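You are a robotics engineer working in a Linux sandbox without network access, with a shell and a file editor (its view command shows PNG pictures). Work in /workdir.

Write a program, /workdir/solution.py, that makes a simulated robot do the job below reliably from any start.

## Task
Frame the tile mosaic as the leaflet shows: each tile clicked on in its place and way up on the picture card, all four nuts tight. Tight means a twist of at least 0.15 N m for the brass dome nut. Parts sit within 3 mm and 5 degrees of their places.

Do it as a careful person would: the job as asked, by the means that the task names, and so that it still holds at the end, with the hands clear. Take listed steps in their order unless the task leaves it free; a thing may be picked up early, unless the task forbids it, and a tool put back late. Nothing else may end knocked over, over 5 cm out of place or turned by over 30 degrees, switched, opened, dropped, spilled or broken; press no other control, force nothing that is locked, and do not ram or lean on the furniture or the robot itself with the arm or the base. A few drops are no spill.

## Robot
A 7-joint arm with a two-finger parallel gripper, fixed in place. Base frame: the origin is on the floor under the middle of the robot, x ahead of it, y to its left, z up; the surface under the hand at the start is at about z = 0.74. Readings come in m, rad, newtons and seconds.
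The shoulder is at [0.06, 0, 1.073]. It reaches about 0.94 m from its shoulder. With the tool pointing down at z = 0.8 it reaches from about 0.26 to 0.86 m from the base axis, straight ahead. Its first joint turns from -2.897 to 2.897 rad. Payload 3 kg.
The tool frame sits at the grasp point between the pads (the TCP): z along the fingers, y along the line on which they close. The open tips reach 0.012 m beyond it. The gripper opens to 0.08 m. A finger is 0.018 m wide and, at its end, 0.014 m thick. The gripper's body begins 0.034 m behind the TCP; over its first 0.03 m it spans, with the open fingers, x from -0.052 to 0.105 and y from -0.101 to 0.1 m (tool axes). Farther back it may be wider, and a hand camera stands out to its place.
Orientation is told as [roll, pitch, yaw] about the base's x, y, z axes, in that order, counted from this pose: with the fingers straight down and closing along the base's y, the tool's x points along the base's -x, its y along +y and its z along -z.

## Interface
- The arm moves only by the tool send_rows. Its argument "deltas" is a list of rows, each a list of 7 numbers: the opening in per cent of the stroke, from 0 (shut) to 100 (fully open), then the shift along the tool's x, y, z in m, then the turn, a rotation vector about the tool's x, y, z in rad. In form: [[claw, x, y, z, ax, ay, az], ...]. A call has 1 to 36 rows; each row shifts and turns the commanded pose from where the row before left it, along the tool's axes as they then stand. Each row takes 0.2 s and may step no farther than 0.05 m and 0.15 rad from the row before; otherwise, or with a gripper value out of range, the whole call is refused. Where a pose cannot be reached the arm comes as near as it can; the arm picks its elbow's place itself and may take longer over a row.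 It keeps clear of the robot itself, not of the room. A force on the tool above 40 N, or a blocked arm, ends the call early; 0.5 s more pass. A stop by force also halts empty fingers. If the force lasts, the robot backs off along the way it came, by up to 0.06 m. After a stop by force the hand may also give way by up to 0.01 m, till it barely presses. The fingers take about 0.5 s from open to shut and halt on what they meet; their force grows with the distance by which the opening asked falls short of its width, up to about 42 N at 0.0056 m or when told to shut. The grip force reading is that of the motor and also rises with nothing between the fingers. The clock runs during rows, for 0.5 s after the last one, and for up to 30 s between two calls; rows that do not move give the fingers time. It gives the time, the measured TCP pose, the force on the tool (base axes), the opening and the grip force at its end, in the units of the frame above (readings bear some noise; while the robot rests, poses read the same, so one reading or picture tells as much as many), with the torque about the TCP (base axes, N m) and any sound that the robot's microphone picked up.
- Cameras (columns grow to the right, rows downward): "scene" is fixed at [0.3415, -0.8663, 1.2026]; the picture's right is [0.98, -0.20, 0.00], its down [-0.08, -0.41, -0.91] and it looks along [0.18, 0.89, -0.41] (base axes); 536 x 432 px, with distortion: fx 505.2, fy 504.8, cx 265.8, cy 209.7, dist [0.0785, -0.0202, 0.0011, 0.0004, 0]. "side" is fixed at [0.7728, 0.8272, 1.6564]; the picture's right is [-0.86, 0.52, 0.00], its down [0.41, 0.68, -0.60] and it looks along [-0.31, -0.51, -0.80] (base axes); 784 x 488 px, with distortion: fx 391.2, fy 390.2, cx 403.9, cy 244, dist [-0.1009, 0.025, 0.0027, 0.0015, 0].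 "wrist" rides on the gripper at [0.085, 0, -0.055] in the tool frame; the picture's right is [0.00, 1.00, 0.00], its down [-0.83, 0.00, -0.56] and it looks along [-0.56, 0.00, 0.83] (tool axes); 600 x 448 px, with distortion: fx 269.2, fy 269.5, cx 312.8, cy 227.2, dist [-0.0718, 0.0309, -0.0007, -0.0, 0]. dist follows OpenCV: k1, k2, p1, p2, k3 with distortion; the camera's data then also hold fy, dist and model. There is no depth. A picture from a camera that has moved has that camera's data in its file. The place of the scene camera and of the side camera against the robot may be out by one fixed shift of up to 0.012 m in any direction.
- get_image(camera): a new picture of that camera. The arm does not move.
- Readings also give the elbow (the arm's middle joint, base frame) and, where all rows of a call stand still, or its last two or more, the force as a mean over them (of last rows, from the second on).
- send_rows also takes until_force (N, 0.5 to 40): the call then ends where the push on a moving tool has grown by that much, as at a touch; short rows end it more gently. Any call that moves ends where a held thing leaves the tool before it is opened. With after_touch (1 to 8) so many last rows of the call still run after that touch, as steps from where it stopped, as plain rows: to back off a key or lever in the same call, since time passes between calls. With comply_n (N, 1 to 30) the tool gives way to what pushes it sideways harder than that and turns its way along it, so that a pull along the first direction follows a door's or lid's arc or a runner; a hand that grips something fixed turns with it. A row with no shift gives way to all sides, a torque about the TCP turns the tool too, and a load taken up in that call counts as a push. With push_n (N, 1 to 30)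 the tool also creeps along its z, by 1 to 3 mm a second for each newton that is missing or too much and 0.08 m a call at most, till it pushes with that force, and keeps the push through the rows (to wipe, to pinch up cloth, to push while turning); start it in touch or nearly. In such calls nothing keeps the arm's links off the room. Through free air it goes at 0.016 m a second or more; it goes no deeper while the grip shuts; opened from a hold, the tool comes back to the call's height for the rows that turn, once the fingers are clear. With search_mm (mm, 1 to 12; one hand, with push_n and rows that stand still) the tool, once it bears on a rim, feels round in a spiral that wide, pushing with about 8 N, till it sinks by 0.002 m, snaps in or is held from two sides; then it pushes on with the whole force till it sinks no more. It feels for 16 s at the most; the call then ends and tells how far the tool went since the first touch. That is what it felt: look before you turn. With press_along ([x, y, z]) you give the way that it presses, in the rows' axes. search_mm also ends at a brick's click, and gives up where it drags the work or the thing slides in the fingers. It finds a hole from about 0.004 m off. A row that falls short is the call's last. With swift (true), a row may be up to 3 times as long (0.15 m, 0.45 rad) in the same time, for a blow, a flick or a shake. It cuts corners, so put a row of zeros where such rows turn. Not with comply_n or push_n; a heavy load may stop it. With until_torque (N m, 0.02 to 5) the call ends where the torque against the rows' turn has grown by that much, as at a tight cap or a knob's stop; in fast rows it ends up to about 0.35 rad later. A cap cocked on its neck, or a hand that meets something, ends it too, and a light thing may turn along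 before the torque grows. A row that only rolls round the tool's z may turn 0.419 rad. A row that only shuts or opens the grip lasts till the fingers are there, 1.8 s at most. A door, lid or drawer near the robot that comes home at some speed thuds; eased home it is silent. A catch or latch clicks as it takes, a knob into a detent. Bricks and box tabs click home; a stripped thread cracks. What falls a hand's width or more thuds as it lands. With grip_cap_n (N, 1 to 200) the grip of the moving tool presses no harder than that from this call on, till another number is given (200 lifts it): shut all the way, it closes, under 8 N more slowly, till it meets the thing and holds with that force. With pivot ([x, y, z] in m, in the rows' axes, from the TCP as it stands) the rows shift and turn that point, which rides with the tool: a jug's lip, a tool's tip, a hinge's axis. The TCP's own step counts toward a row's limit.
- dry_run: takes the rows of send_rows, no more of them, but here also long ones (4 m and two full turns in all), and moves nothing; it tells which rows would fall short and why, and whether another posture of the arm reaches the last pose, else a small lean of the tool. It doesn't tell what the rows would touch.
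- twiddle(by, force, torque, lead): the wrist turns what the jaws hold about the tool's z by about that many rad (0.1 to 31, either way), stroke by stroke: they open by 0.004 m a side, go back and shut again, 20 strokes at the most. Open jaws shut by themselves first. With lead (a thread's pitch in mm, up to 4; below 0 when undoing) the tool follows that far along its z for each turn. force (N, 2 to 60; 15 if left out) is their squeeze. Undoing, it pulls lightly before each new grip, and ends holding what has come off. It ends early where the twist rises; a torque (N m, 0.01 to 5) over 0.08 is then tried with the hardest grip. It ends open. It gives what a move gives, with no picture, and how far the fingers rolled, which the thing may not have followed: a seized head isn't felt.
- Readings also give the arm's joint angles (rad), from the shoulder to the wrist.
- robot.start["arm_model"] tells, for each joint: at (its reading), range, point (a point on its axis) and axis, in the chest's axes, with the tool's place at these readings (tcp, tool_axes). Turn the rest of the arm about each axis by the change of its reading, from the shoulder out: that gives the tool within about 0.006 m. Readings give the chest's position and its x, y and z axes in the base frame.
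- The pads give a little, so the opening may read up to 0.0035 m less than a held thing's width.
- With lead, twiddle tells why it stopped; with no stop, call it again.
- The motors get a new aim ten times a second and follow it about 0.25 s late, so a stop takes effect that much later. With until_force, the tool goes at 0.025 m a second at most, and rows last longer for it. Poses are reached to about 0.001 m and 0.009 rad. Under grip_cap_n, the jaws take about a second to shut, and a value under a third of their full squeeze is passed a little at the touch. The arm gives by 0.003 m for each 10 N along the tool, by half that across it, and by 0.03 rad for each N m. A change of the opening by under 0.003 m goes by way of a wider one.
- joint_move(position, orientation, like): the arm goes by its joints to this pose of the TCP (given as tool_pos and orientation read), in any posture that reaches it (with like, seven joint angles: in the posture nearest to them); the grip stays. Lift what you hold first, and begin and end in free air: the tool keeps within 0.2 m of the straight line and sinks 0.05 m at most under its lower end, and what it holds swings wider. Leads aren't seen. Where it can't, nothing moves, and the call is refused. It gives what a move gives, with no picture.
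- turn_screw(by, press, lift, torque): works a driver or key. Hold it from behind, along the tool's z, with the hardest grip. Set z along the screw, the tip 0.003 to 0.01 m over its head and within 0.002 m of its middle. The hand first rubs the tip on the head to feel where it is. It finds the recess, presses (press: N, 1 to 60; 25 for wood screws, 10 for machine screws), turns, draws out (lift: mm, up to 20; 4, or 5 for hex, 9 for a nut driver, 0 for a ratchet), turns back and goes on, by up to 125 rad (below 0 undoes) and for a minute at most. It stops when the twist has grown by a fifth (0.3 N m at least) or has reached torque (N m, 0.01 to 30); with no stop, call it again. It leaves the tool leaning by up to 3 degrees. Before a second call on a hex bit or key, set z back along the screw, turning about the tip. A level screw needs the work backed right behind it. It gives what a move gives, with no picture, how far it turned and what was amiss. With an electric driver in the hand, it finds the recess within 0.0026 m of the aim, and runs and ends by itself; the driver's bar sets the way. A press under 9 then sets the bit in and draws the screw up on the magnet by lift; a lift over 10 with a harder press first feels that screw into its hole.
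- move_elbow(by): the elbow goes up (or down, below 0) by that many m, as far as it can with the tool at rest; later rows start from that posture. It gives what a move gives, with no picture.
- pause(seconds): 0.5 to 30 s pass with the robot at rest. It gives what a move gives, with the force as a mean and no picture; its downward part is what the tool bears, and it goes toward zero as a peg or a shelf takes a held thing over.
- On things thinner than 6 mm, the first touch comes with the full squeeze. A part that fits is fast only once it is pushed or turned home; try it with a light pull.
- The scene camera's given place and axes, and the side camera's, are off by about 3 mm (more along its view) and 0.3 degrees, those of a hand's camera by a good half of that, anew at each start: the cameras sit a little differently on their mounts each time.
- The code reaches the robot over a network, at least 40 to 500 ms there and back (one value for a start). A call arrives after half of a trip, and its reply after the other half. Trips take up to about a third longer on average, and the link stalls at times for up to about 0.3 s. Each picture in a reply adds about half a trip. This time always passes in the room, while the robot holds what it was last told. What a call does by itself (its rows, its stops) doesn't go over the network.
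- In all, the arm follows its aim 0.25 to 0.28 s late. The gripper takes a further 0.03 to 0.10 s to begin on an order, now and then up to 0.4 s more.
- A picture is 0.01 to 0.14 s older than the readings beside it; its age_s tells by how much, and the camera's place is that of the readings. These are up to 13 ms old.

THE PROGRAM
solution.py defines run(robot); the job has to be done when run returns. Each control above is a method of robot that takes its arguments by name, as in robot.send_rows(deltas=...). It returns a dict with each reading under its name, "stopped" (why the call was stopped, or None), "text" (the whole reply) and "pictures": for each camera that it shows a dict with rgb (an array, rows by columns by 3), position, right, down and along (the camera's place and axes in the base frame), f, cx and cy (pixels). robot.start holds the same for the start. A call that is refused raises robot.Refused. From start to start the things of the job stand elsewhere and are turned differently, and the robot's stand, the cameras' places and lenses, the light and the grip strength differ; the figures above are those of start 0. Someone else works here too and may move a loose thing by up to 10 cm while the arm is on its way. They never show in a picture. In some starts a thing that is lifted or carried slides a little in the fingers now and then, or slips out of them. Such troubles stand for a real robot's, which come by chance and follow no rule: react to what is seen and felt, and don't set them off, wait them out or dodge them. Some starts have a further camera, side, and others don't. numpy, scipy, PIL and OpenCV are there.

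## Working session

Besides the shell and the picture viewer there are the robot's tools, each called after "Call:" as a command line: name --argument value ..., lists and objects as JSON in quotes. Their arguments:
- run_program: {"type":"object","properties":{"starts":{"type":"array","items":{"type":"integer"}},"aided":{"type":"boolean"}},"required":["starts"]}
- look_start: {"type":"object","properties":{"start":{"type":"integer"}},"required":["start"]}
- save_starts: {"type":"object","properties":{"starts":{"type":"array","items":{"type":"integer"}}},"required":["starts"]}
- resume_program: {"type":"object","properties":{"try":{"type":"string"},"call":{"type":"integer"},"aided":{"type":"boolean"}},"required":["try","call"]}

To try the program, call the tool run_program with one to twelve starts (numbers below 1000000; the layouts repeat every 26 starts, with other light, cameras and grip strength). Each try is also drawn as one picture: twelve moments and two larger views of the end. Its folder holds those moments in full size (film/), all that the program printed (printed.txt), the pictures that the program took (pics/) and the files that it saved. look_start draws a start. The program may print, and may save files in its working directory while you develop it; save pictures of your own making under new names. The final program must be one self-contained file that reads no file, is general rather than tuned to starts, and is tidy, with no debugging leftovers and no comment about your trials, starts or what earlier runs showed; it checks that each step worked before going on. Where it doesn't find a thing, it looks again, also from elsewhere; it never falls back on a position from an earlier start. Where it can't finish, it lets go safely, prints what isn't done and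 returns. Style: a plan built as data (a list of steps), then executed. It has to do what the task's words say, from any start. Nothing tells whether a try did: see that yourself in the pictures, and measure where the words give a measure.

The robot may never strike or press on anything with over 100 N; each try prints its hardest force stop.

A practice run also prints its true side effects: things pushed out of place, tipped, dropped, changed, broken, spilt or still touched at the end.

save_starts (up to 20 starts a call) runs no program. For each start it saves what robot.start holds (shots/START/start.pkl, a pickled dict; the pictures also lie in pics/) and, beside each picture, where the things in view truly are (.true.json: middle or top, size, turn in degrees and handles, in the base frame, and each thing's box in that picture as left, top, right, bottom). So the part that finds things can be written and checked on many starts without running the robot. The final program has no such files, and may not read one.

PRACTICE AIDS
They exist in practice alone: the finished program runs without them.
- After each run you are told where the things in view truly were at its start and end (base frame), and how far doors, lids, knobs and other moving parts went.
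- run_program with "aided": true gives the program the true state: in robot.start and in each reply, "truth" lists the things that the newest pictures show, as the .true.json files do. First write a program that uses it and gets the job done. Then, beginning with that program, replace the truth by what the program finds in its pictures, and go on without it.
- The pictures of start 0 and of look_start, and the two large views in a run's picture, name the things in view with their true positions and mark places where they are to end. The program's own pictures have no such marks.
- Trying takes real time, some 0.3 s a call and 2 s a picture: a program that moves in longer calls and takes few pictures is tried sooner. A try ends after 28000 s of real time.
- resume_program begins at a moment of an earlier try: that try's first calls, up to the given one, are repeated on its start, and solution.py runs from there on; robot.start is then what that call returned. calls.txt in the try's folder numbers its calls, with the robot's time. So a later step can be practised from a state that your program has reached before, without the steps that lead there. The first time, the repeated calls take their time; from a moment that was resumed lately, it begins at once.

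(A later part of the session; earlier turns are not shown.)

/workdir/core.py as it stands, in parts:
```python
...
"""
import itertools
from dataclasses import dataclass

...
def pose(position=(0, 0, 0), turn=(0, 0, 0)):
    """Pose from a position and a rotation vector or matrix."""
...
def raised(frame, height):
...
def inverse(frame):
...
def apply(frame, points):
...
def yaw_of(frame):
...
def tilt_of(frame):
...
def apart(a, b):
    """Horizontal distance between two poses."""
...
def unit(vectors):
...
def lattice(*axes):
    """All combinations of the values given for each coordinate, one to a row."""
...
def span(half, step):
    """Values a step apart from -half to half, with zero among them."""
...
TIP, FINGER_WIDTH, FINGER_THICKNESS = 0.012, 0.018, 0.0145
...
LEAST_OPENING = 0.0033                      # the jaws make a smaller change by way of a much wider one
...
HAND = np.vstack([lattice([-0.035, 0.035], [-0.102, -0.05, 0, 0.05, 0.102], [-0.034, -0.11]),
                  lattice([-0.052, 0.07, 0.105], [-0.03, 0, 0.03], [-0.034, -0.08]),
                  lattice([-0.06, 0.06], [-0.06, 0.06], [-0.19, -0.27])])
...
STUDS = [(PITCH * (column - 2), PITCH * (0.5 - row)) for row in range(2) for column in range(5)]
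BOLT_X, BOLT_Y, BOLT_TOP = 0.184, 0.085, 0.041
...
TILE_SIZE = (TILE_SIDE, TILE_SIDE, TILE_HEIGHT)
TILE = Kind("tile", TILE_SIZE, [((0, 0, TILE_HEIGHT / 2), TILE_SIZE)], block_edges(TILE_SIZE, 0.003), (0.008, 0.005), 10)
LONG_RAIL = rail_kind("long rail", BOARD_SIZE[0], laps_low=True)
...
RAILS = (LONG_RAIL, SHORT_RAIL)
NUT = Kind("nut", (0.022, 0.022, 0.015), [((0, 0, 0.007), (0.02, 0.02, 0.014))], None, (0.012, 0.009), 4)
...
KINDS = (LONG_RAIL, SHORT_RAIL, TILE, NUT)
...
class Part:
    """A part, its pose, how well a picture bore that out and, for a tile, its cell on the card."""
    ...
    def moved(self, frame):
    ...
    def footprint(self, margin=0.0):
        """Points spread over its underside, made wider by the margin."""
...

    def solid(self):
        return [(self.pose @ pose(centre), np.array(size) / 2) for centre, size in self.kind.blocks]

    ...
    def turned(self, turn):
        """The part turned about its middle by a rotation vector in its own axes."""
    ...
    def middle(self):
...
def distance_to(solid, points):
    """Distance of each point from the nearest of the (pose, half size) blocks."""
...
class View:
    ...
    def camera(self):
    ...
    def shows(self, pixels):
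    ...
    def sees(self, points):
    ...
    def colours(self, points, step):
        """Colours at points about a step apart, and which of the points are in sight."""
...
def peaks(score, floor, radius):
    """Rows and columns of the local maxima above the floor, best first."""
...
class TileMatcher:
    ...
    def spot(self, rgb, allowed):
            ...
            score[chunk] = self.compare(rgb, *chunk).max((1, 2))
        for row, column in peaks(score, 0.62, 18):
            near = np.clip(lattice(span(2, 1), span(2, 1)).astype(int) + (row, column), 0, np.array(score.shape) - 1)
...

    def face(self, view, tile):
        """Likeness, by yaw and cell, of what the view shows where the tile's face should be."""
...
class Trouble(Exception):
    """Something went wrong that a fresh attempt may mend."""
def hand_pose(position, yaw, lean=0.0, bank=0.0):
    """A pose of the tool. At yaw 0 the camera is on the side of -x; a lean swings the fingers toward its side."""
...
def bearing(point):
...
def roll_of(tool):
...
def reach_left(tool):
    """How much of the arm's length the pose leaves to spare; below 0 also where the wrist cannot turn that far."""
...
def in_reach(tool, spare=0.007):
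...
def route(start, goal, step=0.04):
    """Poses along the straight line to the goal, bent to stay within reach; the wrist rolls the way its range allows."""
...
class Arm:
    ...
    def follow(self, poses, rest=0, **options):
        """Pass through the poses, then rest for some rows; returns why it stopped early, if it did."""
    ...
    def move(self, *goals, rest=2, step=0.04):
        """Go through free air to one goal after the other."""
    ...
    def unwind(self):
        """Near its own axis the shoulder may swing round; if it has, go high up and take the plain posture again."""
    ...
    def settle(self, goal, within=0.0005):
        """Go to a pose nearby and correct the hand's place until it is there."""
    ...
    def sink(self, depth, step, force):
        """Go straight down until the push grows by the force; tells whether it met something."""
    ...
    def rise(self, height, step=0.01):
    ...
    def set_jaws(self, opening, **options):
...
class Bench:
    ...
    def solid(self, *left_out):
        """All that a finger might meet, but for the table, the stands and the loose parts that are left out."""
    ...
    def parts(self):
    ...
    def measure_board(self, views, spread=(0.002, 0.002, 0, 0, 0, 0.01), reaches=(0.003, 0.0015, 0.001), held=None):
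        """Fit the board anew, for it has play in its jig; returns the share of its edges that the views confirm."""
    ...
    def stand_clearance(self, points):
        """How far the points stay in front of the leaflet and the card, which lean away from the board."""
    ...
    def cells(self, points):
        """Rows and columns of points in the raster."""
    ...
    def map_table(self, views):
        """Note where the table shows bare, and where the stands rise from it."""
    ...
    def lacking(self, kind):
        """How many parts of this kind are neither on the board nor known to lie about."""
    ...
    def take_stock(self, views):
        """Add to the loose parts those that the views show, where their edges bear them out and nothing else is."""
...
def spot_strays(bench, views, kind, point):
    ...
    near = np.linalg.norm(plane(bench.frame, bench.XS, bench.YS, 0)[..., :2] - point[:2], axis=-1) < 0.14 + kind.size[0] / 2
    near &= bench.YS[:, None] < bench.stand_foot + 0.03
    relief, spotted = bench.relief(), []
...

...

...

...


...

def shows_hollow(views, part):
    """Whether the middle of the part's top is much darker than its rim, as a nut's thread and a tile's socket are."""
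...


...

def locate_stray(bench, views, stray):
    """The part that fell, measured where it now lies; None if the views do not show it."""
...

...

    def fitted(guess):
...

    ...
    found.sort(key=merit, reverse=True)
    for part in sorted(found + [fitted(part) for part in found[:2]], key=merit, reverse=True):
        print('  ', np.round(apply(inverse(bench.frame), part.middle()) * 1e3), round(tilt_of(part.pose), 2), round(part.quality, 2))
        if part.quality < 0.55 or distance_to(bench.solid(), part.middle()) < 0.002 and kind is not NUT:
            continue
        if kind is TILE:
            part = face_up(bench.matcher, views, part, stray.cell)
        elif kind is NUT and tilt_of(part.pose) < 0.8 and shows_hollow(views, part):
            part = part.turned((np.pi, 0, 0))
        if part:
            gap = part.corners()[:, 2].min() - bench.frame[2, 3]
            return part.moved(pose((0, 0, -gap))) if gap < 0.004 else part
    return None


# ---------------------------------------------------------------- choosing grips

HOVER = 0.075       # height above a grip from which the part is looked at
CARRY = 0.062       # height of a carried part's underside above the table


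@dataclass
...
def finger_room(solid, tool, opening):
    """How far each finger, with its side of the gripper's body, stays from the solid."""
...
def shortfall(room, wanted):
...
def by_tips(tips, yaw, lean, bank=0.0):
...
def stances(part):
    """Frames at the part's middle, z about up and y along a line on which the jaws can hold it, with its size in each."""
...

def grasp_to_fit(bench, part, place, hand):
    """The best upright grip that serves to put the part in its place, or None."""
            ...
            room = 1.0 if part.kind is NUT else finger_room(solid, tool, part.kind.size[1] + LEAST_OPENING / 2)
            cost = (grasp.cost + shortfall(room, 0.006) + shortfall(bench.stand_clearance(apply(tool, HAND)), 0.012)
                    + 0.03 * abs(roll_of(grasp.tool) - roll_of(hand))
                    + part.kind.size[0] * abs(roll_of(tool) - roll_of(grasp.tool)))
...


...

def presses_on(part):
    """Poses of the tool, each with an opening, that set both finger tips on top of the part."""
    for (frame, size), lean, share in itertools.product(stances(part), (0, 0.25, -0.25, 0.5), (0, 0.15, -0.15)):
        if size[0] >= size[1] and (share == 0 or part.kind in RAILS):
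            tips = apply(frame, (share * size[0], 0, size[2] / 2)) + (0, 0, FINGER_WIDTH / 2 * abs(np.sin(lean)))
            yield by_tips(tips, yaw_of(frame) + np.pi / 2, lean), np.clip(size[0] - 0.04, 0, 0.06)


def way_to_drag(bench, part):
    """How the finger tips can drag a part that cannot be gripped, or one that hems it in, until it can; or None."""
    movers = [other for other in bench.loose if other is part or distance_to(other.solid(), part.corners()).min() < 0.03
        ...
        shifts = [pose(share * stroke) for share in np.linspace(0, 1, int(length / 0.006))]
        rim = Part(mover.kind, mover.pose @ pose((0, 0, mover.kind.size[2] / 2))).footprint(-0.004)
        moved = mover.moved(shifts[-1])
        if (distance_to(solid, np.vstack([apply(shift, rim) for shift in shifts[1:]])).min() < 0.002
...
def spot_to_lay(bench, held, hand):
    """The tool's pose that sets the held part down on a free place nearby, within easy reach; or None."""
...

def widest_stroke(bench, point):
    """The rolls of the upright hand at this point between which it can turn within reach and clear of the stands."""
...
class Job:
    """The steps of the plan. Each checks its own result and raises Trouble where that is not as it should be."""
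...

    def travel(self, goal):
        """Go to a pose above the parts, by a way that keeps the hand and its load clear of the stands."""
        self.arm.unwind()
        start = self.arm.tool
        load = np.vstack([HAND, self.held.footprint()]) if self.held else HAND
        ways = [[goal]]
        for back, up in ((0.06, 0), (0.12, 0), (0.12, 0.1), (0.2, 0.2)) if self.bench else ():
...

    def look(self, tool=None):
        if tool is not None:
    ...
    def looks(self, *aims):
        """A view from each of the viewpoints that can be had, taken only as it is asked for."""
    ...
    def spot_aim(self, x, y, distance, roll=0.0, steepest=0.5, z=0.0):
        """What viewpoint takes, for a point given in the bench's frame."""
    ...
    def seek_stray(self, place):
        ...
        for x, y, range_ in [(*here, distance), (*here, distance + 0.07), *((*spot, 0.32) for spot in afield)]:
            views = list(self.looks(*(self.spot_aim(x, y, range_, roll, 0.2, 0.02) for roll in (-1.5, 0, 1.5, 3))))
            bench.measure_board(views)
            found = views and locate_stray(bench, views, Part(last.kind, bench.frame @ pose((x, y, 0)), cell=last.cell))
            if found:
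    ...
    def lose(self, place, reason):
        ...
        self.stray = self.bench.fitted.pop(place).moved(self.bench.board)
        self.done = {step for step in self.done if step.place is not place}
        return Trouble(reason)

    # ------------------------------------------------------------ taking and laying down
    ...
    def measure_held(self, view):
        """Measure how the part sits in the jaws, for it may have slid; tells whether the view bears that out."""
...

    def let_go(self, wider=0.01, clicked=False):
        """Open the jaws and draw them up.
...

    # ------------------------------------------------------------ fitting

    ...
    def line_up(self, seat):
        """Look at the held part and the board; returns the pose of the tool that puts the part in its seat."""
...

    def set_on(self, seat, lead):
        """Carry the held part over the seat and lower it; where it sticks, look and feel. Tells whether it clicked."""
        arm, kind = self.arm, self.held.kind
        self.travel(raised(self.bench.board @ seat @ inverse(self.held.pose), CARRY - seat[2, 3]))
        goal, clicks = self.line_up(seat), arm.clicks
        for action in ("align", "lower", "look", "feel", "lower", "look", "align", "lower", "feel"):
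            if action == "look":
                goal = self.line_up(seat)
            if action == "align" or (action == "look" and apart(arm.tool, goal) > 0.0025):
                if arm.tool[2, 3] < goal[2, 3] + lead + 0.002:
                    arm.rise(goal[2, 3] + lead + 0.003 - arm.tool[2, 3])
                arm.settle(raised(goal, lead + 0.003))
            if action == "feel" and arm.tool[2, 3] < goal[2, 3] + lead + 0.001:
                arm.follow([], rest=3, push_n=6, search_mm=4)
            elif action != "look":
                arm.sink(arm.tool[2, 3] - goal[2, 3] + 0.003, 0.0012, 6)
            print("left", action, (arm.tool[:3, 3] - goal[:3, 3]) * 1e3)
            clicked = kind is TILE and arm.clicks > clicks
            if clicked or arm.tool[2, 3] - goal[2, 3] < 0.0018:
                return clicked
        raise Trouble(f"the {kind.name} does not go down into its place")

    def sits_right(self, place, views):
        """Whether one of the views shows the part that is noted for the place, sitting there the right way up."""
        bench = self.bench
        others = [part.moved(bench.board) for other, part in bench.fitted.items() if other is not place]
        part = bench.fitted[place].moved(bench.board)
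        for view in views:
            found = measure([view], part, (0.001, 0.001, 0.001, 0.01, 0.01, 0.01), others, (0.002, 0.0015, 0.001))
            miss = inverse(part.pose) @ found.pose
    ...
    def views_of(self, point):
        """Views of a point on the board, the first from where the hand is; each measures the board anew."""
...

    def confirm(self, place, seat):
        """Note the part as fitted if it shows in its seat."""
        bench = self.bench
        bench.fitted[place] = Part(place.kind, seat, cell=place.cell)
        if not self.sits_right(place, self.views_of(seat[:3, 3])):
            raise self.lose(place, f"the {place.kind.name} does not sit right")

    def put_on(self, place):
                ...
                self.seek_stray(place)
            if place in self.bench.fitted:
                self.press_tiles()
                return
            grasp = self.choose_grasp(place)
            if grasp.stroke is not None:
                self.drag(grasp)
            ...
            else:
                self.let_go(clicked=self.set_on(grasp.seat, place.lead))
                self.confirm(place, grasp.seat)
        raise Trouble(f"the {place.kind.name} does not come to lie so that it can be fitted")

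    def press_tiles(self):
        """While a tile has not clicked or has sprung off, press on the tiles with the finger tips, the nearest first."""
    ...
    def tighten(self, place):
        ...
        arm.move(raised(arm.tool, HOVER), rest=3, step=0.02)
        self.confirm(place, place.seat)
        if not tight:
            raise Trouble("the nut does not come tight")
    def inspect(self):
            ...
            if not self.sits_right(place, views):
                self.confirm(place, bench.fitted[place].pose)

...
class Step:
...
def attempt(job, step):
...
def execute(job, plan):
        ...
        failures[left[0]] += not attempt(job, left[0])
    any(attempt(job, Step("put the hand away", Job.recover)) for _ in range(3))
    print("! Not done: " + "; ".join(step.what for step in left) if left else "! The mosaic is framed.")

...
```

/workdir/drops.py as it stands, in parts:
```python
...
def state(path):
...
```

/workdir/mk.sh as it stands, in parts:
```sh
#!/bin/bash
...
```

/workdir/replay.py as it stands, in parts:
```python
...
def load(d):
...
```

```bash
cd /workdir; cat > t43.py <<'E'
from drops import *
from replay import views
d='runs/020_start109'
L=load(d); eye,b,pl=state(d+'/state_20.pkz')
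r=L[27][2]; print(r['text'][:900])
tool=hand_pose(r['tool_pos'],*r['orientation'][::-1])
print('stand',b.stand_clearance(apply(tool,HAND)),'reach',reach_left(tool),'room',finger_room(b.solid([p for p in b.loose if p.cell==0][0]),tool,.068))
H=apply(inverse(b.frame),apply(tool,HAND)); g=np.interp(H[:,0],b.XS,b.stand_foot)+.44*H[:,2]-H[:,1]
for i in np.argsort(g)[:4]: print(HAND[i],H[i].round(3),g[i].round(3),np.interp(H[i,0],b.XS,b.stand_foot))
print(apply(inverse(b.frame),tool[:3,3]), r['joint angles'])
print([(round(x,2),round(f,3)) for x,f in zip(b.XS[::20],b.stand_foot[::20])])
for t in L[22][2]['truth']: print(t['name'],np.round(apply(inverse(b.frame),t['centre']),3),t['yaw'])
E
python t43.py; python pic.py 020_start109:22 020_start109:30 020_start105:945 020_start105:947
```

```text
t: 70.8
tool_pos: [0.8716, 0.1146, 0.7664]
orientation: [0.0, 0.302, 2.39]
force: [0.3, -0.4, 0.3]
moment: [0.04, -0.04, 0.01]
width: 0.0682
grip_force: 0.1
joint angles: [0.066, 1.302, 0.236, 0.822, -0.592, 0.906, -1.939]
elbow: [0.3849, 0.0412, 1.078]
joints allow a turn about the tool's z of: [4.363, -1.745]
chest position: [-0.0001, -0.0001, 1.0728]
chest axes: [[1.0, 0.0, 0.0], [0.0, 1.0, 0.0], [0.0, 0.0, 1.0]]
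stopped in row 8: the force on the tool changed by as much as was asked; the commanded pose now lies on the row's line, as far along as the tool got
stand 0.04445816848115991 reach 0.012773612055488326 room [0.01570018 0.02579111]
[-0.035 -0.102 -0.034] [0.289 0.172 0.048] 0.044 0.196
[ 0.035 -0.102 -0.034] [0.356 0.175 0.068] 0.059 0.20366220891100134
[-0.035 -0.102 -0.11 ] [0.266 0.172 0.12 ] 0.073 0.1922724834946941
[ 0.035 -0.102 -0.11 ] [0.333 0.174 0.141] 0.088 0.2
[0.33567827 0.07194885 0.02554432] [0.066, 1.302, 0.236, 0.822, -0.592, 0.906, -1.939]
[(np.float64(-0.72), np.float64(0.4)), (np.float64(-0.68), np.float64(0.4)), (np.float64(-0.64), np.float64(0.122)), (np.float64(-0.6), np.float64(0.4)), (np.float64(-0.56), np.float64(0.4)), (np.float64(-0.52), np.float64(0.336)), (np.float64(-0.48), np.float64(0.222)), (np.float64(-0.44), np.float64(0.22)), (np.float64(-0.4), np.float64(0.216)), (np.float64(-0.36), np.float64(0.212)), (np.float64(-0.32), np.float64(0.208)), (np.float64(-0.28), np.float64(0.204)), (np.float64(-0.24), np.float64(0.2)), (np.float64(-0.2), np.float64(0.196)), (np.float64(-0.16), np.float64(0.192)), (np.float64(-0.12), np.float64(0.188)), (np.float64(-0.08), np.float64(0.188)), (np.float64(-0.04), np.float64(0.4)), (np.float64(0.0), np.float64(0.4)), (np.float64(0.04), np.float64(0.174)), (np.float64(0.08), np.float64(0.174)), (np.float64(0.12), np.float64(0.176)), (np.float64(0.16), np.float64(0.18)), (np.float64(0.2), np.float64(0.186)), (np.float64(0.24), np.float64(0.19)), (np.float64(0.28), np.float64(0.194)), (np.float64(0.32), np.float64(0.198)), (np.float64(0.36), np.float64(0.204)), (np.float64(0.4), np.float64(0.208)), (np.float64(0.44), np.float64(0.4)), (np.float64(0.48), np.float64(0.4)), (np.float64(0.52), np.float64(0.4)),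 (np.float64(0.56), np.float64(0.4)), (np.float64(0.6), np.float64(0.4)), (np.float64(0.64), np.float64(0.4)), (np.float64(0.68), np.float64(0.232)), (np.float64(0.72), np.float64(0.4))]
long frame rail [-0.03  -0.226  0.009] -48.0
short frame rail [-0.241  0.035  0.009] 54.0
long frame rail [ 0.037 -0.159  0.009] -40.0
short frame rail [0.247 0.025 0.009] 41.0
brass dome nut [-0.466 -0.13   0.006] -161.0
brass dome nut [-0.235 -0.122  0.006] 39.0
brass dome nut [ 0.272 -0.171  0.006] 56.0
brass dome nut [ 0.395 -0.12   0.006] 155.0
red poured tile [0.339 0.07  0.005] -43.0
orange poured tile [-0.36  -0.116  0.005] 114.0
yellow poured tile [0.46  0.037 0.005] 57.0
green poured tile [-0.31  -0.209  0.005] 33.0
teal poured tile [-0.539  0.087  0.005] 20.0
purple poured tile [ 0.338 -0.215  0.005] -114.0
pink poured tile [-0.428  0.079  0.005] 82.0
white poured tile [ 0.369 -0.012  0.005] 172.0
```

View /workdir/v/a.png

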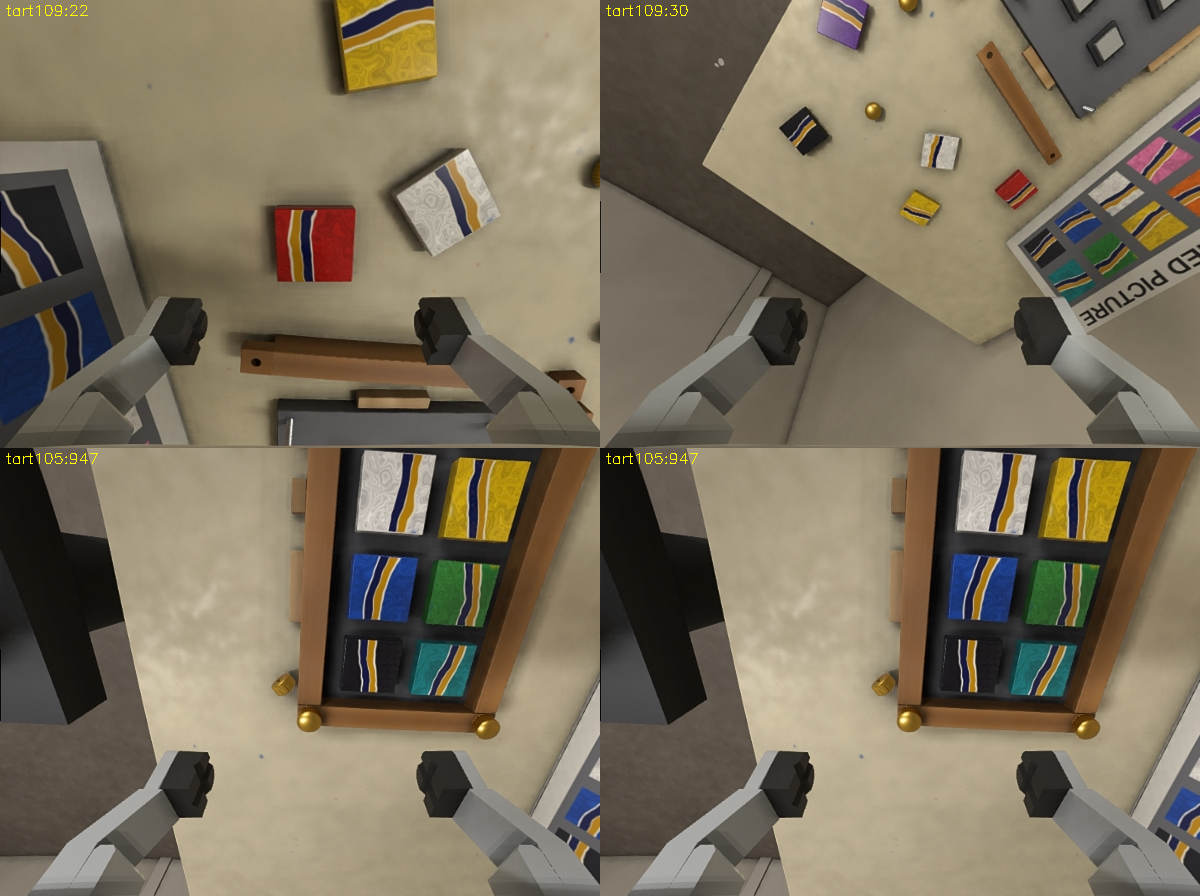

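```bash
cd /workdir; cat >> t43.py <<'E'
print([(p.cell,np.round(apply(inverse(b.frame),p.middle()),3)) for p in b.loose if p.cell==7])
for n in (0,16,18,20,22,30):
    print(n,[(t['name'][:5],np.round(apply(inverse(b.frame),t['centre']),3)) for t in L[n][2].get('truth',[]) if t['name'][:3] in('whi','red')])
E
python t43.py | tail -7
python - <<'E'
import glob,re
for f in sorted(glob.glob('/workdir/runs/*/log.txt')):
    L=open(f).read().split('\n')
    for i,l in enumerate(L):
        if ('left the' in l or 'slipped' in l) and l.startswith('  [') and not any('INJECT' in x or 'DROP' in x for x in L[max(0,i-3):i+1]) and '016_' not in f:
            step=[x for x in L[:i] if x.startswith('STEP')]
            # calls since grip
            j=max([k for k in range(i) if 'grip_cap_n' in L[k]] or [0])
            t0=re.search(r'\| t ([\d.]+)',L[j]); t1=re.search(r'\| t ([\d.]+)',l)
            print(f.split('/')[3],step[-1][5:40] if step else '',sum(x.startswith('  [') for x in L[j:i]),t0 and round(float(t1[1])-float(t0[1]),1),re.sub(r'F \[.*?M \[.*?\]','',l)[:210])
E
```

```text
[(np.int64(7), array([ 0.37 , -0.011,  0.006]))]
0 [('red p', array([0.339, 0.07 , 0.005])), ('white', array([ 0.369, -0.012,  0.005]))]
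16 [('red p', array([0.339, 0.07 , 0.005])), ('white', array([ 0.369, -0.012,  0.005]))]
18 [('red p', array([0.339, 0.07 , 0.005])), ('white', array([ 0.369, -0.012,  0.005]))]
20 [('red p', array([0.339, 0.07 , 0.005])), ('white', array([ 0.369, -0.012,  0.005]))]
22 [('red p', array([0.339, 0.07 , 0.005])), ('white', array([ 0.369, -0.012,  0.005]))]
30 [('red p', array([0.324, 0.127, 0.005])), ('white', array([ 0.369, -0.012,  0.005]))]
014_start75 click on tile 1 of the bottom row 1 2 4.1   [108] send n=29 claw=0.0 sum=[327.6 237.9   0.5] | t 230.2 [0.5341, -0.0636, 0.819] [0.003, -0.002, -1.721]  w 0.0035 stopped in row 7: the held thing left the tool; the commanded pose is now the measured one
014_start75 put on the top left nut 551 2 4.6   [558] send n=10 claw=0.0 sum=[ 85.3 262.3  -0.8] | t 1165.6 [0.7112, 0.3822, 0.8181] [-0.003, -0.002, -2.611]  w 0.0 stopped in row 10: the held thing left the tool; the commanded pose is now the measured on 
017_start56 click on tile 2 of the top row 42 2 3.2   [50] send n=15 claw=0.0 sum=[-433.    13.8    1.5] | t 125.0 [0.378, 0.4816, 0.8179] [0.002, -0.005, -0.625]  w 0.0004 stopped in row 2: the held thing left the tool; the commanded pose is now the measured on
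020_start105 click on tile 3 of the top row 55 1 2.5   [91] send n=6 claw=0.0 sum=[ -0.1  -0.1 -62. ] | t 233.3 [0.664, -0.1813, 0.8184] [-0.004, 0.0, -0.29]  w 0.0195 stopped in row 6: the held thing left the tool; the commanded pose is now the measured one 
020_start105 click on tile 4 of the bottom row 3 2 4.6   [397] send n=18 claw=0.0 sum=[509.9 255.4  -0.4] | t 922.1 [0.5233, 0.2369, 0.818] [-0.003, -0.003, 1.852]  w 0.0199 stopped in row 11: the held thing left the tool; the commanded pose is now the measured on 
020_start105 lay the right rail 603 1 2.6   [624] send n=6 claw=0.0 sum=[ -0.2   9.3 -61.3] | t 1425.6 [0.5212, -0.1414, 0.8242] [0.152, 0.0, -3.032]  w 0.0 stopped in row 6: the held thing left the tool; the commanded pose is now the measured one 
020_start107 click on tile 2 of the bottom row 5 1 2.1   [555] send n=6 claw=0.0 sum=[  0.1  -0.2 -62. ] | t 1732.3 [0.627, -0.1025, 0.8144] [-0.004, 0.005, 2.979]  w 0.007 stopped in row 6: the held thing left the tool; the commanded pose is now the measured one 
020_start109 click on tile 1 of the top row 27 2 5.4   [42] send n=32 claw=0.0 sum=[ 49.9 104.7  23.1] | t 112.9 [0.8443, 0.1056, 0.8216] [-0.01, 0.443, 2.356]  w 0.0061 stopped in row 12: the held thing left the tool; the commanded pose is now the measured on 
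```

```bash
cd /workdir; rm -rf src_ctx5; cp -r src src_ctx5; cat > ed.py <<'E'
def sub(f,a,b,n=1):
    p='/workdir/src/'+f+'.py'; s=open(p).read(); assert s.count(a)==n,(f,s.count(a),a[:60]); open(p,'w').write(s.replace(a,b))
def between(f,a,b,new):
    p='/workdir/src/'+f+'.py'; s=open(p).read(); assert s.count(a)==1,(f,s.count(a),a); i=s.index(a); j=s.index(b,i+1) if b else len(s); open(p,'w').write(s[:i]+new+s[j:])
E
python - <<'E'
from ed import *
sub('c_spot','peaks(score, 0.62, 18)','peaks(score, 0.62, 7)')
sub('a_base','(0.008, 0.005), 10)','(0.008, 0.0045), 10)')
sub('a_base','''    def solid(self):
        return [(self.pose @ pose(centre)''','''    def core(self):
        """Points well inside it, at half its height."""
        halves = np.array(self.kind.blocks[0][1][:2]) / 2 - 0.006
        return apply(self.pose, lattice(*(span(half, 0.005) for half in halves), [self.kind.size[2] / 2]))

    def solid(self):
        return [(self.pose @ pose(centre)''')
between('e_stray','def shows_hollow','def locate_stray','''def shows_thread(views, nut):
    """Whether the middle of the nut's top is much darker than its rim."""
    points = apply(nut.pose, [(radius * np.cos(a), radius * np.sin(a), NUT.size[2])
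                              for radius, a in zip([0] + [0.0066] * 12, np.arange(13) * np.pi / 6)])
    light = np.array([view.colours(points, 0.001)[0].sum(1) for view in views if view.sees(points[:1])])
    return len(light) > 0 and np.median(light[:, 0] / np.median(light[:, 1:], axis=1)) < 0.7


def identified(matcher, views, tile):
    """The tile with the cell and the axes that its pattern shows. If it shows none, it lies face down and has no cell."""
    best, likeness = None, np.zeros((len(matcher.YAWS), len(STUDS)))
    for side, view in itertools.product((tile, tile.turned((np.pi, 0, 0))), views):
        if view.sees(side.middle()) and unit(view.camera[:3, 3] - side.middle()) @ side.pose[:3, 2] > 0.25:
            seen = matcher.face(view, side)
            if seen.max() > likeness.max():
                best, likeness = side, seen
    yaw, cell = np.unravel_index(likeness.argmax(), likeness.shape)
    print('   face', cell, round(likeness.max(), 2))
    if likeness.max() < 0.62:
        return tile.turned((np.pi, 0, 0))
    quarters = np.round(matcher.YAWS[yaw] / (np.pi / 2))
    return Part(TILE, best.turned((0, 0, quarters * np.pi / 2)).pose, tile.quality, cell)


''')
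between('e_stray','    for part in sorted(found + [fitted',None,'''    for part in sorted(found + [fitted(part) for part in found[:2]], key=merit, reverse=True):
        if (part.quality < 0.55 or bench.stand_clearance(part.middle()) < 0.002
                or distance_to([block for other in others for block in other.solid()], part.core()).min() < 0.0005):
            continue
        print('  ', np.round(apply(inverse(bench.frame), part.middle()) * 1e3), round(tilt_of(part.pose), 2), round(part.quality, 2))
        if kind is NUT and tilt_of(part.pose) < 0.8 and shows_thread(views, part):
            part = part.turned((np.pi, 0, 0))
        elif kind is TILE:
            part = identified(bench.matcher, views, part)
            if part.cell is None and part.quality > 0.72:
                part.cell = stray.cell
        if part.cell == stray.cell:
            gap = part.corners()[:, 2].min() - bench.frame[2, 3]
            return part.moved(pose((0, 0, -gap))) if gap < 0.004 else part
        if part.cell is not None:
            others.append(part)
    return None


''')
sub('e_stray','bench.stand_foot + 0.03','bench.stand_foot + 0.01')
# grips
sub('f_grasp','''def grasp_to_fit(''','''def release_height(solid, tool, opening, play):
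    """By how much, within the play, the tool has to rise for the jaws to have room to open; None if that is not enough."""
    lifts = np.linspace(0, play, int(play / 0.001) + 2)
    wanted = min(0.0015, finger_room(solid, raised(tool, play), opening).min())
    return next(lift for lift in lifts if finger_room(solid, raised(tool, lift), opening).min() >= wanted) if wanted else None


def grasp_to_fit(''')
sub('f_grasp','''            cost = (grasp.cost + shortfall(room, 0.006) + shortfall(bench.stand_clearance(apply(tool, HAND)), 0.012)
''','''            hemmed_in = np.min(room) < 0.006 and release_height(solid, tool, part.kind.size[1] + RELEASE, place.lead) is None
            cost = (grasp.cost + hemmed_in + shortfall(room, 0.006) + shortfall(bench.stand_clearance(apply(tool, HAND)), 0.012)
''')
sub('f_grasp','''CARRY = 0.062       # height of a carried part's underside above the table
''','''CARRY = 0.062       # height of a carried part's underside above the table
RELEASE = 0.01      # by how much the jaws open to let go
''')
between('f_grasp','def presses_on','def way_to_drag','''def presses_on(part):
    """Poses of the tool, each with an opening, that set both finger tips on top of the part."""
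    for (frame, size), lean, share in itertools.product(stances(part), (0, 0.25, -0.25, 0.5), (0, 0.15, -0.15)):
        if (size[0] >= size[1] or part.kind is NUT) and (share == 0 or part.kind in RAILS):
            tips = apply(frame, (share * size[0], 0, size[2] / 2)) + (0, 0, FINGER_WIDTH / 2 * abs(np.sin(lean)))
            for skew in span(1.2, 0.4) if part.kind is NUT else [0]:
                yield by_tips(tips, yaw_of(frame) + np.pi / 2 + skew, lean), np.clip(size[0] - 0.04, 0, 0.06)


''')
sub('f_grasp','''        rim = Part(mover.kind, mover.pose @ pose((0, 0, mover.kind.size[2] / 2))).footprint(-0.004)
''','''        rim = Part(mover.kind, mover.pose @ pose((0, 0, mover.kind.size[2] / 2))).footprint(-0.004)
''')
sub('f_grasp','''def widest_stroke(''','''def best_way(bench, start, goal, held):
    """Poses to pass through that keep the hand and its load clear of the stands, and a nut off the gaps of the mosaic."""
    load = np.vstack([HAND, held.footprint()]) if held else HAND
    nut = held is not None and held.kind is NUT
    ways = [[goal]]
    if nut:
        (first, _, _), (last, y, z) = apply(inverse(bench.frame), [start[:3, 3], goal[:3, 3]])
        corners = apply(bench.frame, [(np.sign(x) * (BOLT_X + 0.06), y, z) for x, y in ((first, -0.14), (last, -0.14), (last, y))])
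        vias = [hand_pose(corner, bearing(corner) + roll_of(goal)) for corner in corners]
        ways += [vias[1:2] + [goal], vias[:2] + [goal], vias[2:] + [goal], vias[1:] + [goal], vias + [goal]]
    for back, up in ((0.06, 0), (0.12, 0), (0.12, 0.1), (0.2, 0.2)):
        shift = pose(bench.frame[:3, :3] @ (0, -back, up))
        ways += [[shift @ start, goal], [shift @ goal, goal], [shift @ start, shift @ goal, goal]]

    def merit(way):
        if not all(in_reach(via) for via in way[:-1]):
            return -1.0
        poses = [step for a, b in zip([start, *way], way) for step in route(a, b, 0.02)]
        over_mosaic = (np.abs(apply(inverse(bench.frame), [step[:3, 3] for step in poses])[:, :2]) < (0.175, 0.076)).all(1)
        return (min(0.015, bench.stand_clearance(np.vstack([apply(step, load) for step in poses])))
                - 0.004 * (nut and over_mosaic.any()))

    return max(ways, key=merit)


def widest_stroke(''')
between('g_job','    def travel(self, goal):','    def look(self','''    def travel(self, goal):
        """Go to a pose above the parts."""
        self.arm.unwind()
        self.arm.move(*(best_way(self.bench, self.arm.tool, goal, self.held) if self.bench else [goal]), rest=3)

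''')
sub('g_job','''            views = list(self.looks(*(self.spot_aim(x, y, range_, roll, 0.2, 0.02) for roll in (-1.5, 0, 1.5, 3))))
            bench.measure_board(views)
            found = views and locate_stray(''','''            aims = [self.spot_aim(x, y, range_, roll, 0.2, 0.02) for roll in (-1.5, 0, 1.5, 3, 0.7, -0.7)]
            views = list(itertools.islice(self.looks(*aims), 4))
            bench.measure_board(views)
            found = len(views) > 1 and locate_stray(''')
between('g_job','    def let_go(self','    # ------------------------------------------------------------ fitting','''    def let_go(self, wider=RELEASE, play=0.0):
        """Open the jaws and draw them up.

        Beside a tile a finger has no room to open. The part is then raised, by no more than the play that it has on its
        stud or bolts, and let slide down.
        """
        arm = self.arm
        lift = release_height(self.bench.solid(), arm.tool, arm.width + wider, play)
        print("release", lift, round(play, 4))
        if lift:
            arm.rise(lift, 0.004)
        self.held = arm.load = None
        arm.set_jaws(arm.width + (LEAST_OPENING if lift is None else wider))
        arm.move(raised(arm.tool, 0.016), raised(arm.tool, HOVER), rest=3, step=0.01)

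    def set_down(self, depth=0.15):
        """Lower what is held until it touches, by the depth at most, and let go of it."""
        if self.held:
            self.arm.sink(depth, 0.0012, 3)
            self.stray = self.held.moved(self.arm.tool)
            self.let_go(0.03)

    def lay_aside(self):
        """Set the held part down on a free place, turned as far toward the right way up as the hand can."""
        arm, bench = self.arm, self.bench
        table = bench.frame[2, 3]
        tool = spot_to_lay(bench, self.held, arm.tool)
        if tool is None:
            raise Trouble(f"there is no room to lay the {self.held.kind.name} down")
        known = self.measure_held(self.look(raised(tool, CARRY)))
        laid = self.held.moved(tool)
        gap = 0.006 + max(0, table - laid.corners()[:, 2].min())
        if arm.sink(CARRY - gap, 0.004, 3) and known and arm.tool[2, 3] > tool[2, 3] + gap + 0.002:
            bench.table[bench.cells(laid.footprint(0.01))] = False
            raise Trouble(f"something lies where the {laid.kind.name} was to be laid")
        self.set_down(arm.tool[2, 3] - tool[2, 3] + (0.008 if laid.corners()[:, 2].min() < table + 0.004 else 0))

''')
between('g_job','    def set_on(self','    def sits_right','''    def set_on(self, seat, lead):
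        """Carry the held part over the seat and lower it; where it sticks, look and feel. Returns its play for let_go.

        A tile beside which the fingers have no room to open is not yet pushed home.
        """
        arm, kind = self.arm, self.held.kind
        self.travel(raised(self.bench.board @ seat @ inverse(self.held.pose), CARRY - seat[2, 3]))
        goal, clicks = self.line_up(seat), arm.clicks
        short = lead / 2 if kind is TILE and release_height(self.bench.solid(), goal, arm.width + RELEASE, lead) else 0
        for action in ("align", "lower", "look", "feel", "lower", "look", "align", "lower", "feel"):
            if action == "look":
                goal = self.line_up(seat)
            if action == "align" or (action == "look" and apart(arm.tool, goal) > 0.0025):
                if arm.tool[2, 3] < goal[2, 3] + lead + 0.002:
                    arm.rise(goal[2, 3] + lead + 0.003 - arm.tool[2, 3])
                arm.settle(raised(goal, lead + 0.003))
            if action == "feel" and arm.tool[2, 3] < goal[2, 3] + lead + 0.001:
                arm.follow([], rest=3, push_n=6, search_mm=4)
            elif action != "look":
                arm.sink(arm.tool[2, 3] - goal[2, 3] + (-short or 0.003), 0.0012, 6)
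            left = arm.tool[2, 3] - goal[2, 3]
            print("left", action, (arm.tool[:3, 3] - goal[:3, 3]) * 1e3)
            if kind is TILE and arm.clicks > clicks:
                return 0.0
            if left < (short + 0.001 if short else 0.0018):
                return lead - left - 0.0004
        raise Trouble(f"the {kind.name} does not go down into its place")

''')
sub('g_job','''            if place in self.bench.fitted:
                self.press_tiles()
                return
''','''            if place in self.bench.fitted:
                self.press_tiles()
                self.confirm(place, self.bench.fitted[place].pose)
                return
''')
sub('g_job','''                self.let_go(clicked=self.set_on(grasp.seat, place.lead))
                self.confirm(place, grasp.seat)
''','''                self.let_go(play=self.set_on(grasp.seat, place.lead))
                self.bench.fitted[place] = Part(place.kind, grasp.seat, cell=place.cell)
''')
sub('g_job','''        self.done = {step for step in self.done if step.place is not place}
''','''        self.done = {step for step in self.done if step.place is not place}
        self.arm.clicks = min(self.arm.clicks, sum(other.kind is TILE for other in self.bench.fitted))
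''')
sub('g_job','''    def confirm(self, place, seat):
        """Note the part as fitted if it shows in its seat."""
        bench = self.bench
        bench.fitted[place] = Part(place.kind, seat, cell=place.cell)
        if not self.sits_right(place, self.views_of(seat[:3, 3])):
''','''    def confirm(self, place):
        """Make sure that the part which is noted for the place shows in its seat."""
        if not self.sits_right(place, self.views_of(self.bench.fitted[place].pose[:3, 3])):
''')
sub('g_job','self.confirm(place, self.bench.fitted[place].pose)','self.confirm(place)')
sub('g_job','self.confirm(place, bench.fitted[place].pose)','self.confirm(place)')
sub('g_job','''        self.confirm(place, place.seat)
''','''        bench.fitted[place].pose = place.seat
        self.confirm(place)
''')
sub('h_plan','''    any(attempt(job, Step("put the hand away", Job.recover)) for _ in range(3))
''','''    for clear_up in (job.recover, job.recover, job.set_down):
        with contextlib.suppress(Trouble):
            clear_up()
''')
sub('a_base','import itertools\n','import contextlib\nimport itertools\n')
E
./mk.sh; python -c "import core"; cat t35.py; (python t31.py) 2>&1 | cut -c1-150
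```

```text
from drops import *
import time,sys,io,contextlib,os,multiprocessing as mp
cv2.setNumThreads(1)
D=list(drops())
def loc(i):
    name,b,place,views,at,t=D[i]
    with contextlib.redirect_stdout(io.StringIO()): return locate_stray(b,views,Part(place.kind,pose(at),cell=place.cell)).pose
if not os.path.exists('strays.pkl'): pickle.dump(mp.Pool(2).map(loc,range(len(D))),open('strays.pkl','wb'))
P=pickle.load(open('strays.pkl','rb'))
for i,(name,b,place,views,at,t) in enumerate(D):
    if len(sys.argv)>1 and str(i) not in sys.argv: continue
    p=Part(place.kind,P[i],cell=place.cell); t0=time.time(); flat=b.lying_flat(p); p=flat or p; b.loose.append(p)
    g=grasp_to_fetch(b,p); r=None if g else way_to_drag(b,p); b.loose.remove(p)
    if not g: print(i,place.kind.name,'flat' if flat else '','NO GRASP',r and (r.part is p,r.stroke,hand_angles(r.tool),r.opening),time.time()-t0); continue
    h=gripped(p,g.tool); t1=time.time(); tool=spot_to_lay(b,h,g.tool)
    print(i,place.kind.name,'flat' if flat else '',round(tilt_of(p.pose),2),'grip',np.round(hand_angles(g.tool)[1:],2),round(g.cost,2),round(g.opening*1e3),
      'NO SPOT' if tool is None else ('rel',np.round(hand_angles(tool)[1:],2),'tilt',round(tilt_of(tool@h.pose),2),'gap',round((h.moved(tool).corners()[:,2].min()-b.frame[2,3])*1e3),'d',round(apart(tool,g.tool),2)),round(t1-t0,1),round(time.time()-t1,1))
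0 long rail t=12.3 ([-0.8, -0.9, 0.2], 'tilt', 176, 180, 'yaw', 0, 0.78)
1 short rail t=11.7 ([-0.6, 0.2, -0.4], 'tilt', 1, 0, 'yaw', 0, 0.92)
2 nut t=16.9 ([-0.9, -0.2, 0.4], 'tilt', 3, 0, 'yaw', 79, 1.0)
3 nut t=28.9 ([-0.5, 0.3, 0.3], 'tilt', 3, 0, 'yaw', -124, 0.81)
4 tile t=24.0 ([-0.4, -0.1, -0.1], 'tilt', 2, 0, 'yaw', 1, 0.97)
5 tile t=24.5 ([-0.1, 0.7, 0.1], 'tilt', 8, 7, 'yaw', 0, 0.94)
6 tile t=21.9 ([-0.1, -0.0, 1.3], 'tilt', 10, 7, 'yaw', 0, 0.93)
7 tile t=24.1 ([196.0, 3.0, 26.0], 'tilt', 23, None, 'yaw', None, 0.89)
8 tile t=21.6 ([0.3, 0.4, 1.4], 'tilt', 9, 8, 'yaw', 0, 0.89)
9 tile t=17.3 ([-164.0, -122.0, 11.0], 'tilt', 10, None, 'yaw', None, 0.83)
10 tile t=19.4 ([-0.1, -0.4, -1.7], 'tilt', 17, 17, 'yaw', 0, 0.87)
11 tile t=18.8 ([-0.6, 0.1, -0.8], 'tilt', 18, 20, 'yaw', -1, 0.95)
12 tile t=25.0 ([0.4, 0.7, -0.3], 'tilt', 90, 90, 'yaw', 138, 0.92)
13 tile t=23.6 ([-238.0, 8.0, 25.0], 'tilt', 0, None, 'yaw', None, 0.93)
14 long rail t=17.0 ([0.3, 0.6, 0.6], 'tilt', 18, 20, 'yaw', 0, 0.83)
15 short rail t=13.7 ([-0.3, 0.1, -0.0], 'tilt', 89, 90, 'yaw', 180, 0.82)
16 nut t=14.7 ([-0.2, -0.0, -0.4], 'tilt', 94, 90, 'yaw', -158, 0.98)
17 nut t=17.8 ([-0.1, 0.5, 0.1], 'tilt', 2, 0, 'yaw', 128, 0.96)
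18 nut t=22.3 ([-0.3, 0.4, -0.2], 'tilt', 178, 180, 'yaw', 88, 0.96)
19 nut t=35.3 ([0.1, -0.2, -2.1], 'tilt', 6, 6, 'yaw', 69, 0.86)
20 nut t=33.5 ([-0.5, 0.5, -1.2], 'tilt', 2, 0, 'yaw', -170, 0.97)
21 tile t=22.8 ([-0.9, 0.5, -0.1], 'tilt', 11, 12, 'yaw', -1, 0.88)
22 tile t=21.5 ([222.0, -98.0, 13.0], 'tilt', 16, None, 'yaw', None, 0.93)
23 tile t=25.3 ([0.3, 0.1, 0.3], 'tilt', 1, 0, 'yaw', -1, 0.85)
24 tile t=22.5 ([-16.0, -69.0, 24.0], 'tilt', 12, None, 'yaw', None, 0.85)
```

```bash
cd /workdir; ls runs | tr '\n' ' '; cat > t44.py <<'E'
from drops import *
import re,time,sys,io,contextlib,multiprocessing as mp
cv2.setNumThreads(1)
def f(d):
    try: txt=open(d+'/log.txt').read()
    except Exception: return None
    m=re.search(r'STEP find the parts (\d+)',txt)
    if not m or not glob.glob(f'{d}/state_{m[1]}.pkz'): return None
    n0=int(m[1]); L=load(d); eye,b,pl=state(f'{d}/state_{n0}.pkz')
    m2=re.search(r'STEP click on tile 1 of the top row (\d+)',txt); n1=int(m2[1]) if m2 else n0+6
    V=[eye.view(L[n][2]['pictures']['wrist'],L[n-1][2]) for n in range(n0+1,min(n1+1,len(L))) if 'wrist' in L[n][2]['pictures']]
    t0=time.time(); b.loose=[]; b.map_table(V[:3]); b.take_stock(V[:3]); k=3
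    while any(b.lacking(q) for q in KINDS) and k<len(V): b.take_stock([V[k]]); k+=1
    T=L[0][2].get('truth'); err=None
    if T is None:
        import json
        s=int(d.split('start')[1])%26; T=None
    else:
        err=max(min(np.linalg.norm(p.middle()[:2]-t['centre'][:2]) for p in b.loose) for t in T)
    return d,k,len(V),[b.lacking(q) for q in KINDS],err and round(err*1e3,1),round(time.time()-t0,1),round(min(float(p.quality) for p in b.loose),2)
for r in mp.Pool(2).imap(f,sorted(glob.glob(sys.argv[1] if len(sys.argv)>1 else 'runs/*'))):
    if r: print(*r)
E
python t44.py
```

```text
003_start0 004_start0 005_start0 006_start0 007_start1 007_start15 007_start17 007_start18 007_start2 007_start5 008_start0 009_start26 009_start27 010_start28 010_start29 010_start30 010_start31 010_start33 010_start35 010_start37 010_start40 010_start41 010_start44 010_start46 010_start49 011_start26 012_start26 013_start26 014_start53 014_start55 014_start56 014_start57 014_start59 014_start61 014_start72 014_start75 015_start0 016_start10 016_start2 016_start53 016_start56 016_start59 016_start6 016_start61 016_start8 017_start56 018_start8 019_start0 020_start105 020_start107 020_start108 020_start109 runs/014_start53 3 3 [0, 0, 0, 0] 1.3 19.7 0.61
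runs/014_start55 4 9 [0, 0, 0, 0] 1.3 19.9 0.63
runs/014_start56 3 3 [0, 0, 0, 0] 1.3 16.6 0.56
runs/014_start57 3 3 [0, 0, 0, 0] 2.8 16.1 0.51
runs/014_start59 3 3 [0, 0, 0, 0] 1.6 14.4 0.65
runs/014_start72 3 3 [0, 0, 0, 0] 4.4 15.7 0.43
runs/014_start75 3 3 [0, 0, 0, 0] 3.1 18.1 0.68
runs/016_start10 3 3 [0, 0, 0, 0] 3.2 13.4 0.43
runs/016_start2 3 3 [0, 0, 0, 0] 3.1 15.6 0.41
runs/016_start53 3 3 [0, 0, 0, 0] 1.4 15.0 0.62
runs/016_start56 3 3 [0, 0, 0, 0] 2.4 14.3 0.58
runs/016_start59 3 3 [0, 0, 0, 0] 1.5 14.1 0.66
runs/016_start6 3 3 [0, 0, 0, 0] 3.5 18.2 0.5
runs/016_start61 3 3 [0, 0, 0, 0] 4.9 21.0 0.42
runs/016_start8 3 3 [0, 0, 0, 0] 4.2 14.0 0.48
runs/017_start56 3 3 [0, 0, 0, 0] None 13.6 0.4
runs/018_start8 3 3 [0, 0, 0, 0] 3.9 11.8 0.46
runs/020_start105 3 3 [0, 0, 0, 0] 1.9 12.9 0.68
runs/020_start107 4 9 [0, 0, 0, 0] 1.7 12.8 0.62
runs/020_start108 3 3 [0, 0, 0, 0] 5.9 11.5 0.39
runs/020_start109 3 3 [0, 0, 0, 0] 4.2 7.9 0.5
```

```bash
cd /workdir; ./mk.sh ex24.py; cat > sm.sh <<'E'
#!/bin/bash
# sm.sh run : summary of a run's log
grep -E "^(STEP|!|grasp|stray|release|press|Traceback|[A-Za-z]*Error)|heard.*(pop|thud)" runs/$1/log.txt | sed -E 's/^  (\[[0-9]+\]).*(\{.*)/\1 \2/; s/^grasp .* (True|False) (None|\[.*\]) ([0-9.]+) \[.*\] (\[.*\]) [0-9.]+$/  g \1 \2 \3 \4/; s/ +/ /g' | awk '/^STEP/{s=$0;next} /^ g True None 0\.[0-4]/{next} /^release 0.0 /{next} {if(s){print s;s=""} print}' | cut -c1-${2:-120}
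E
chmod +x sm.sh
```

```text
(no output)
```

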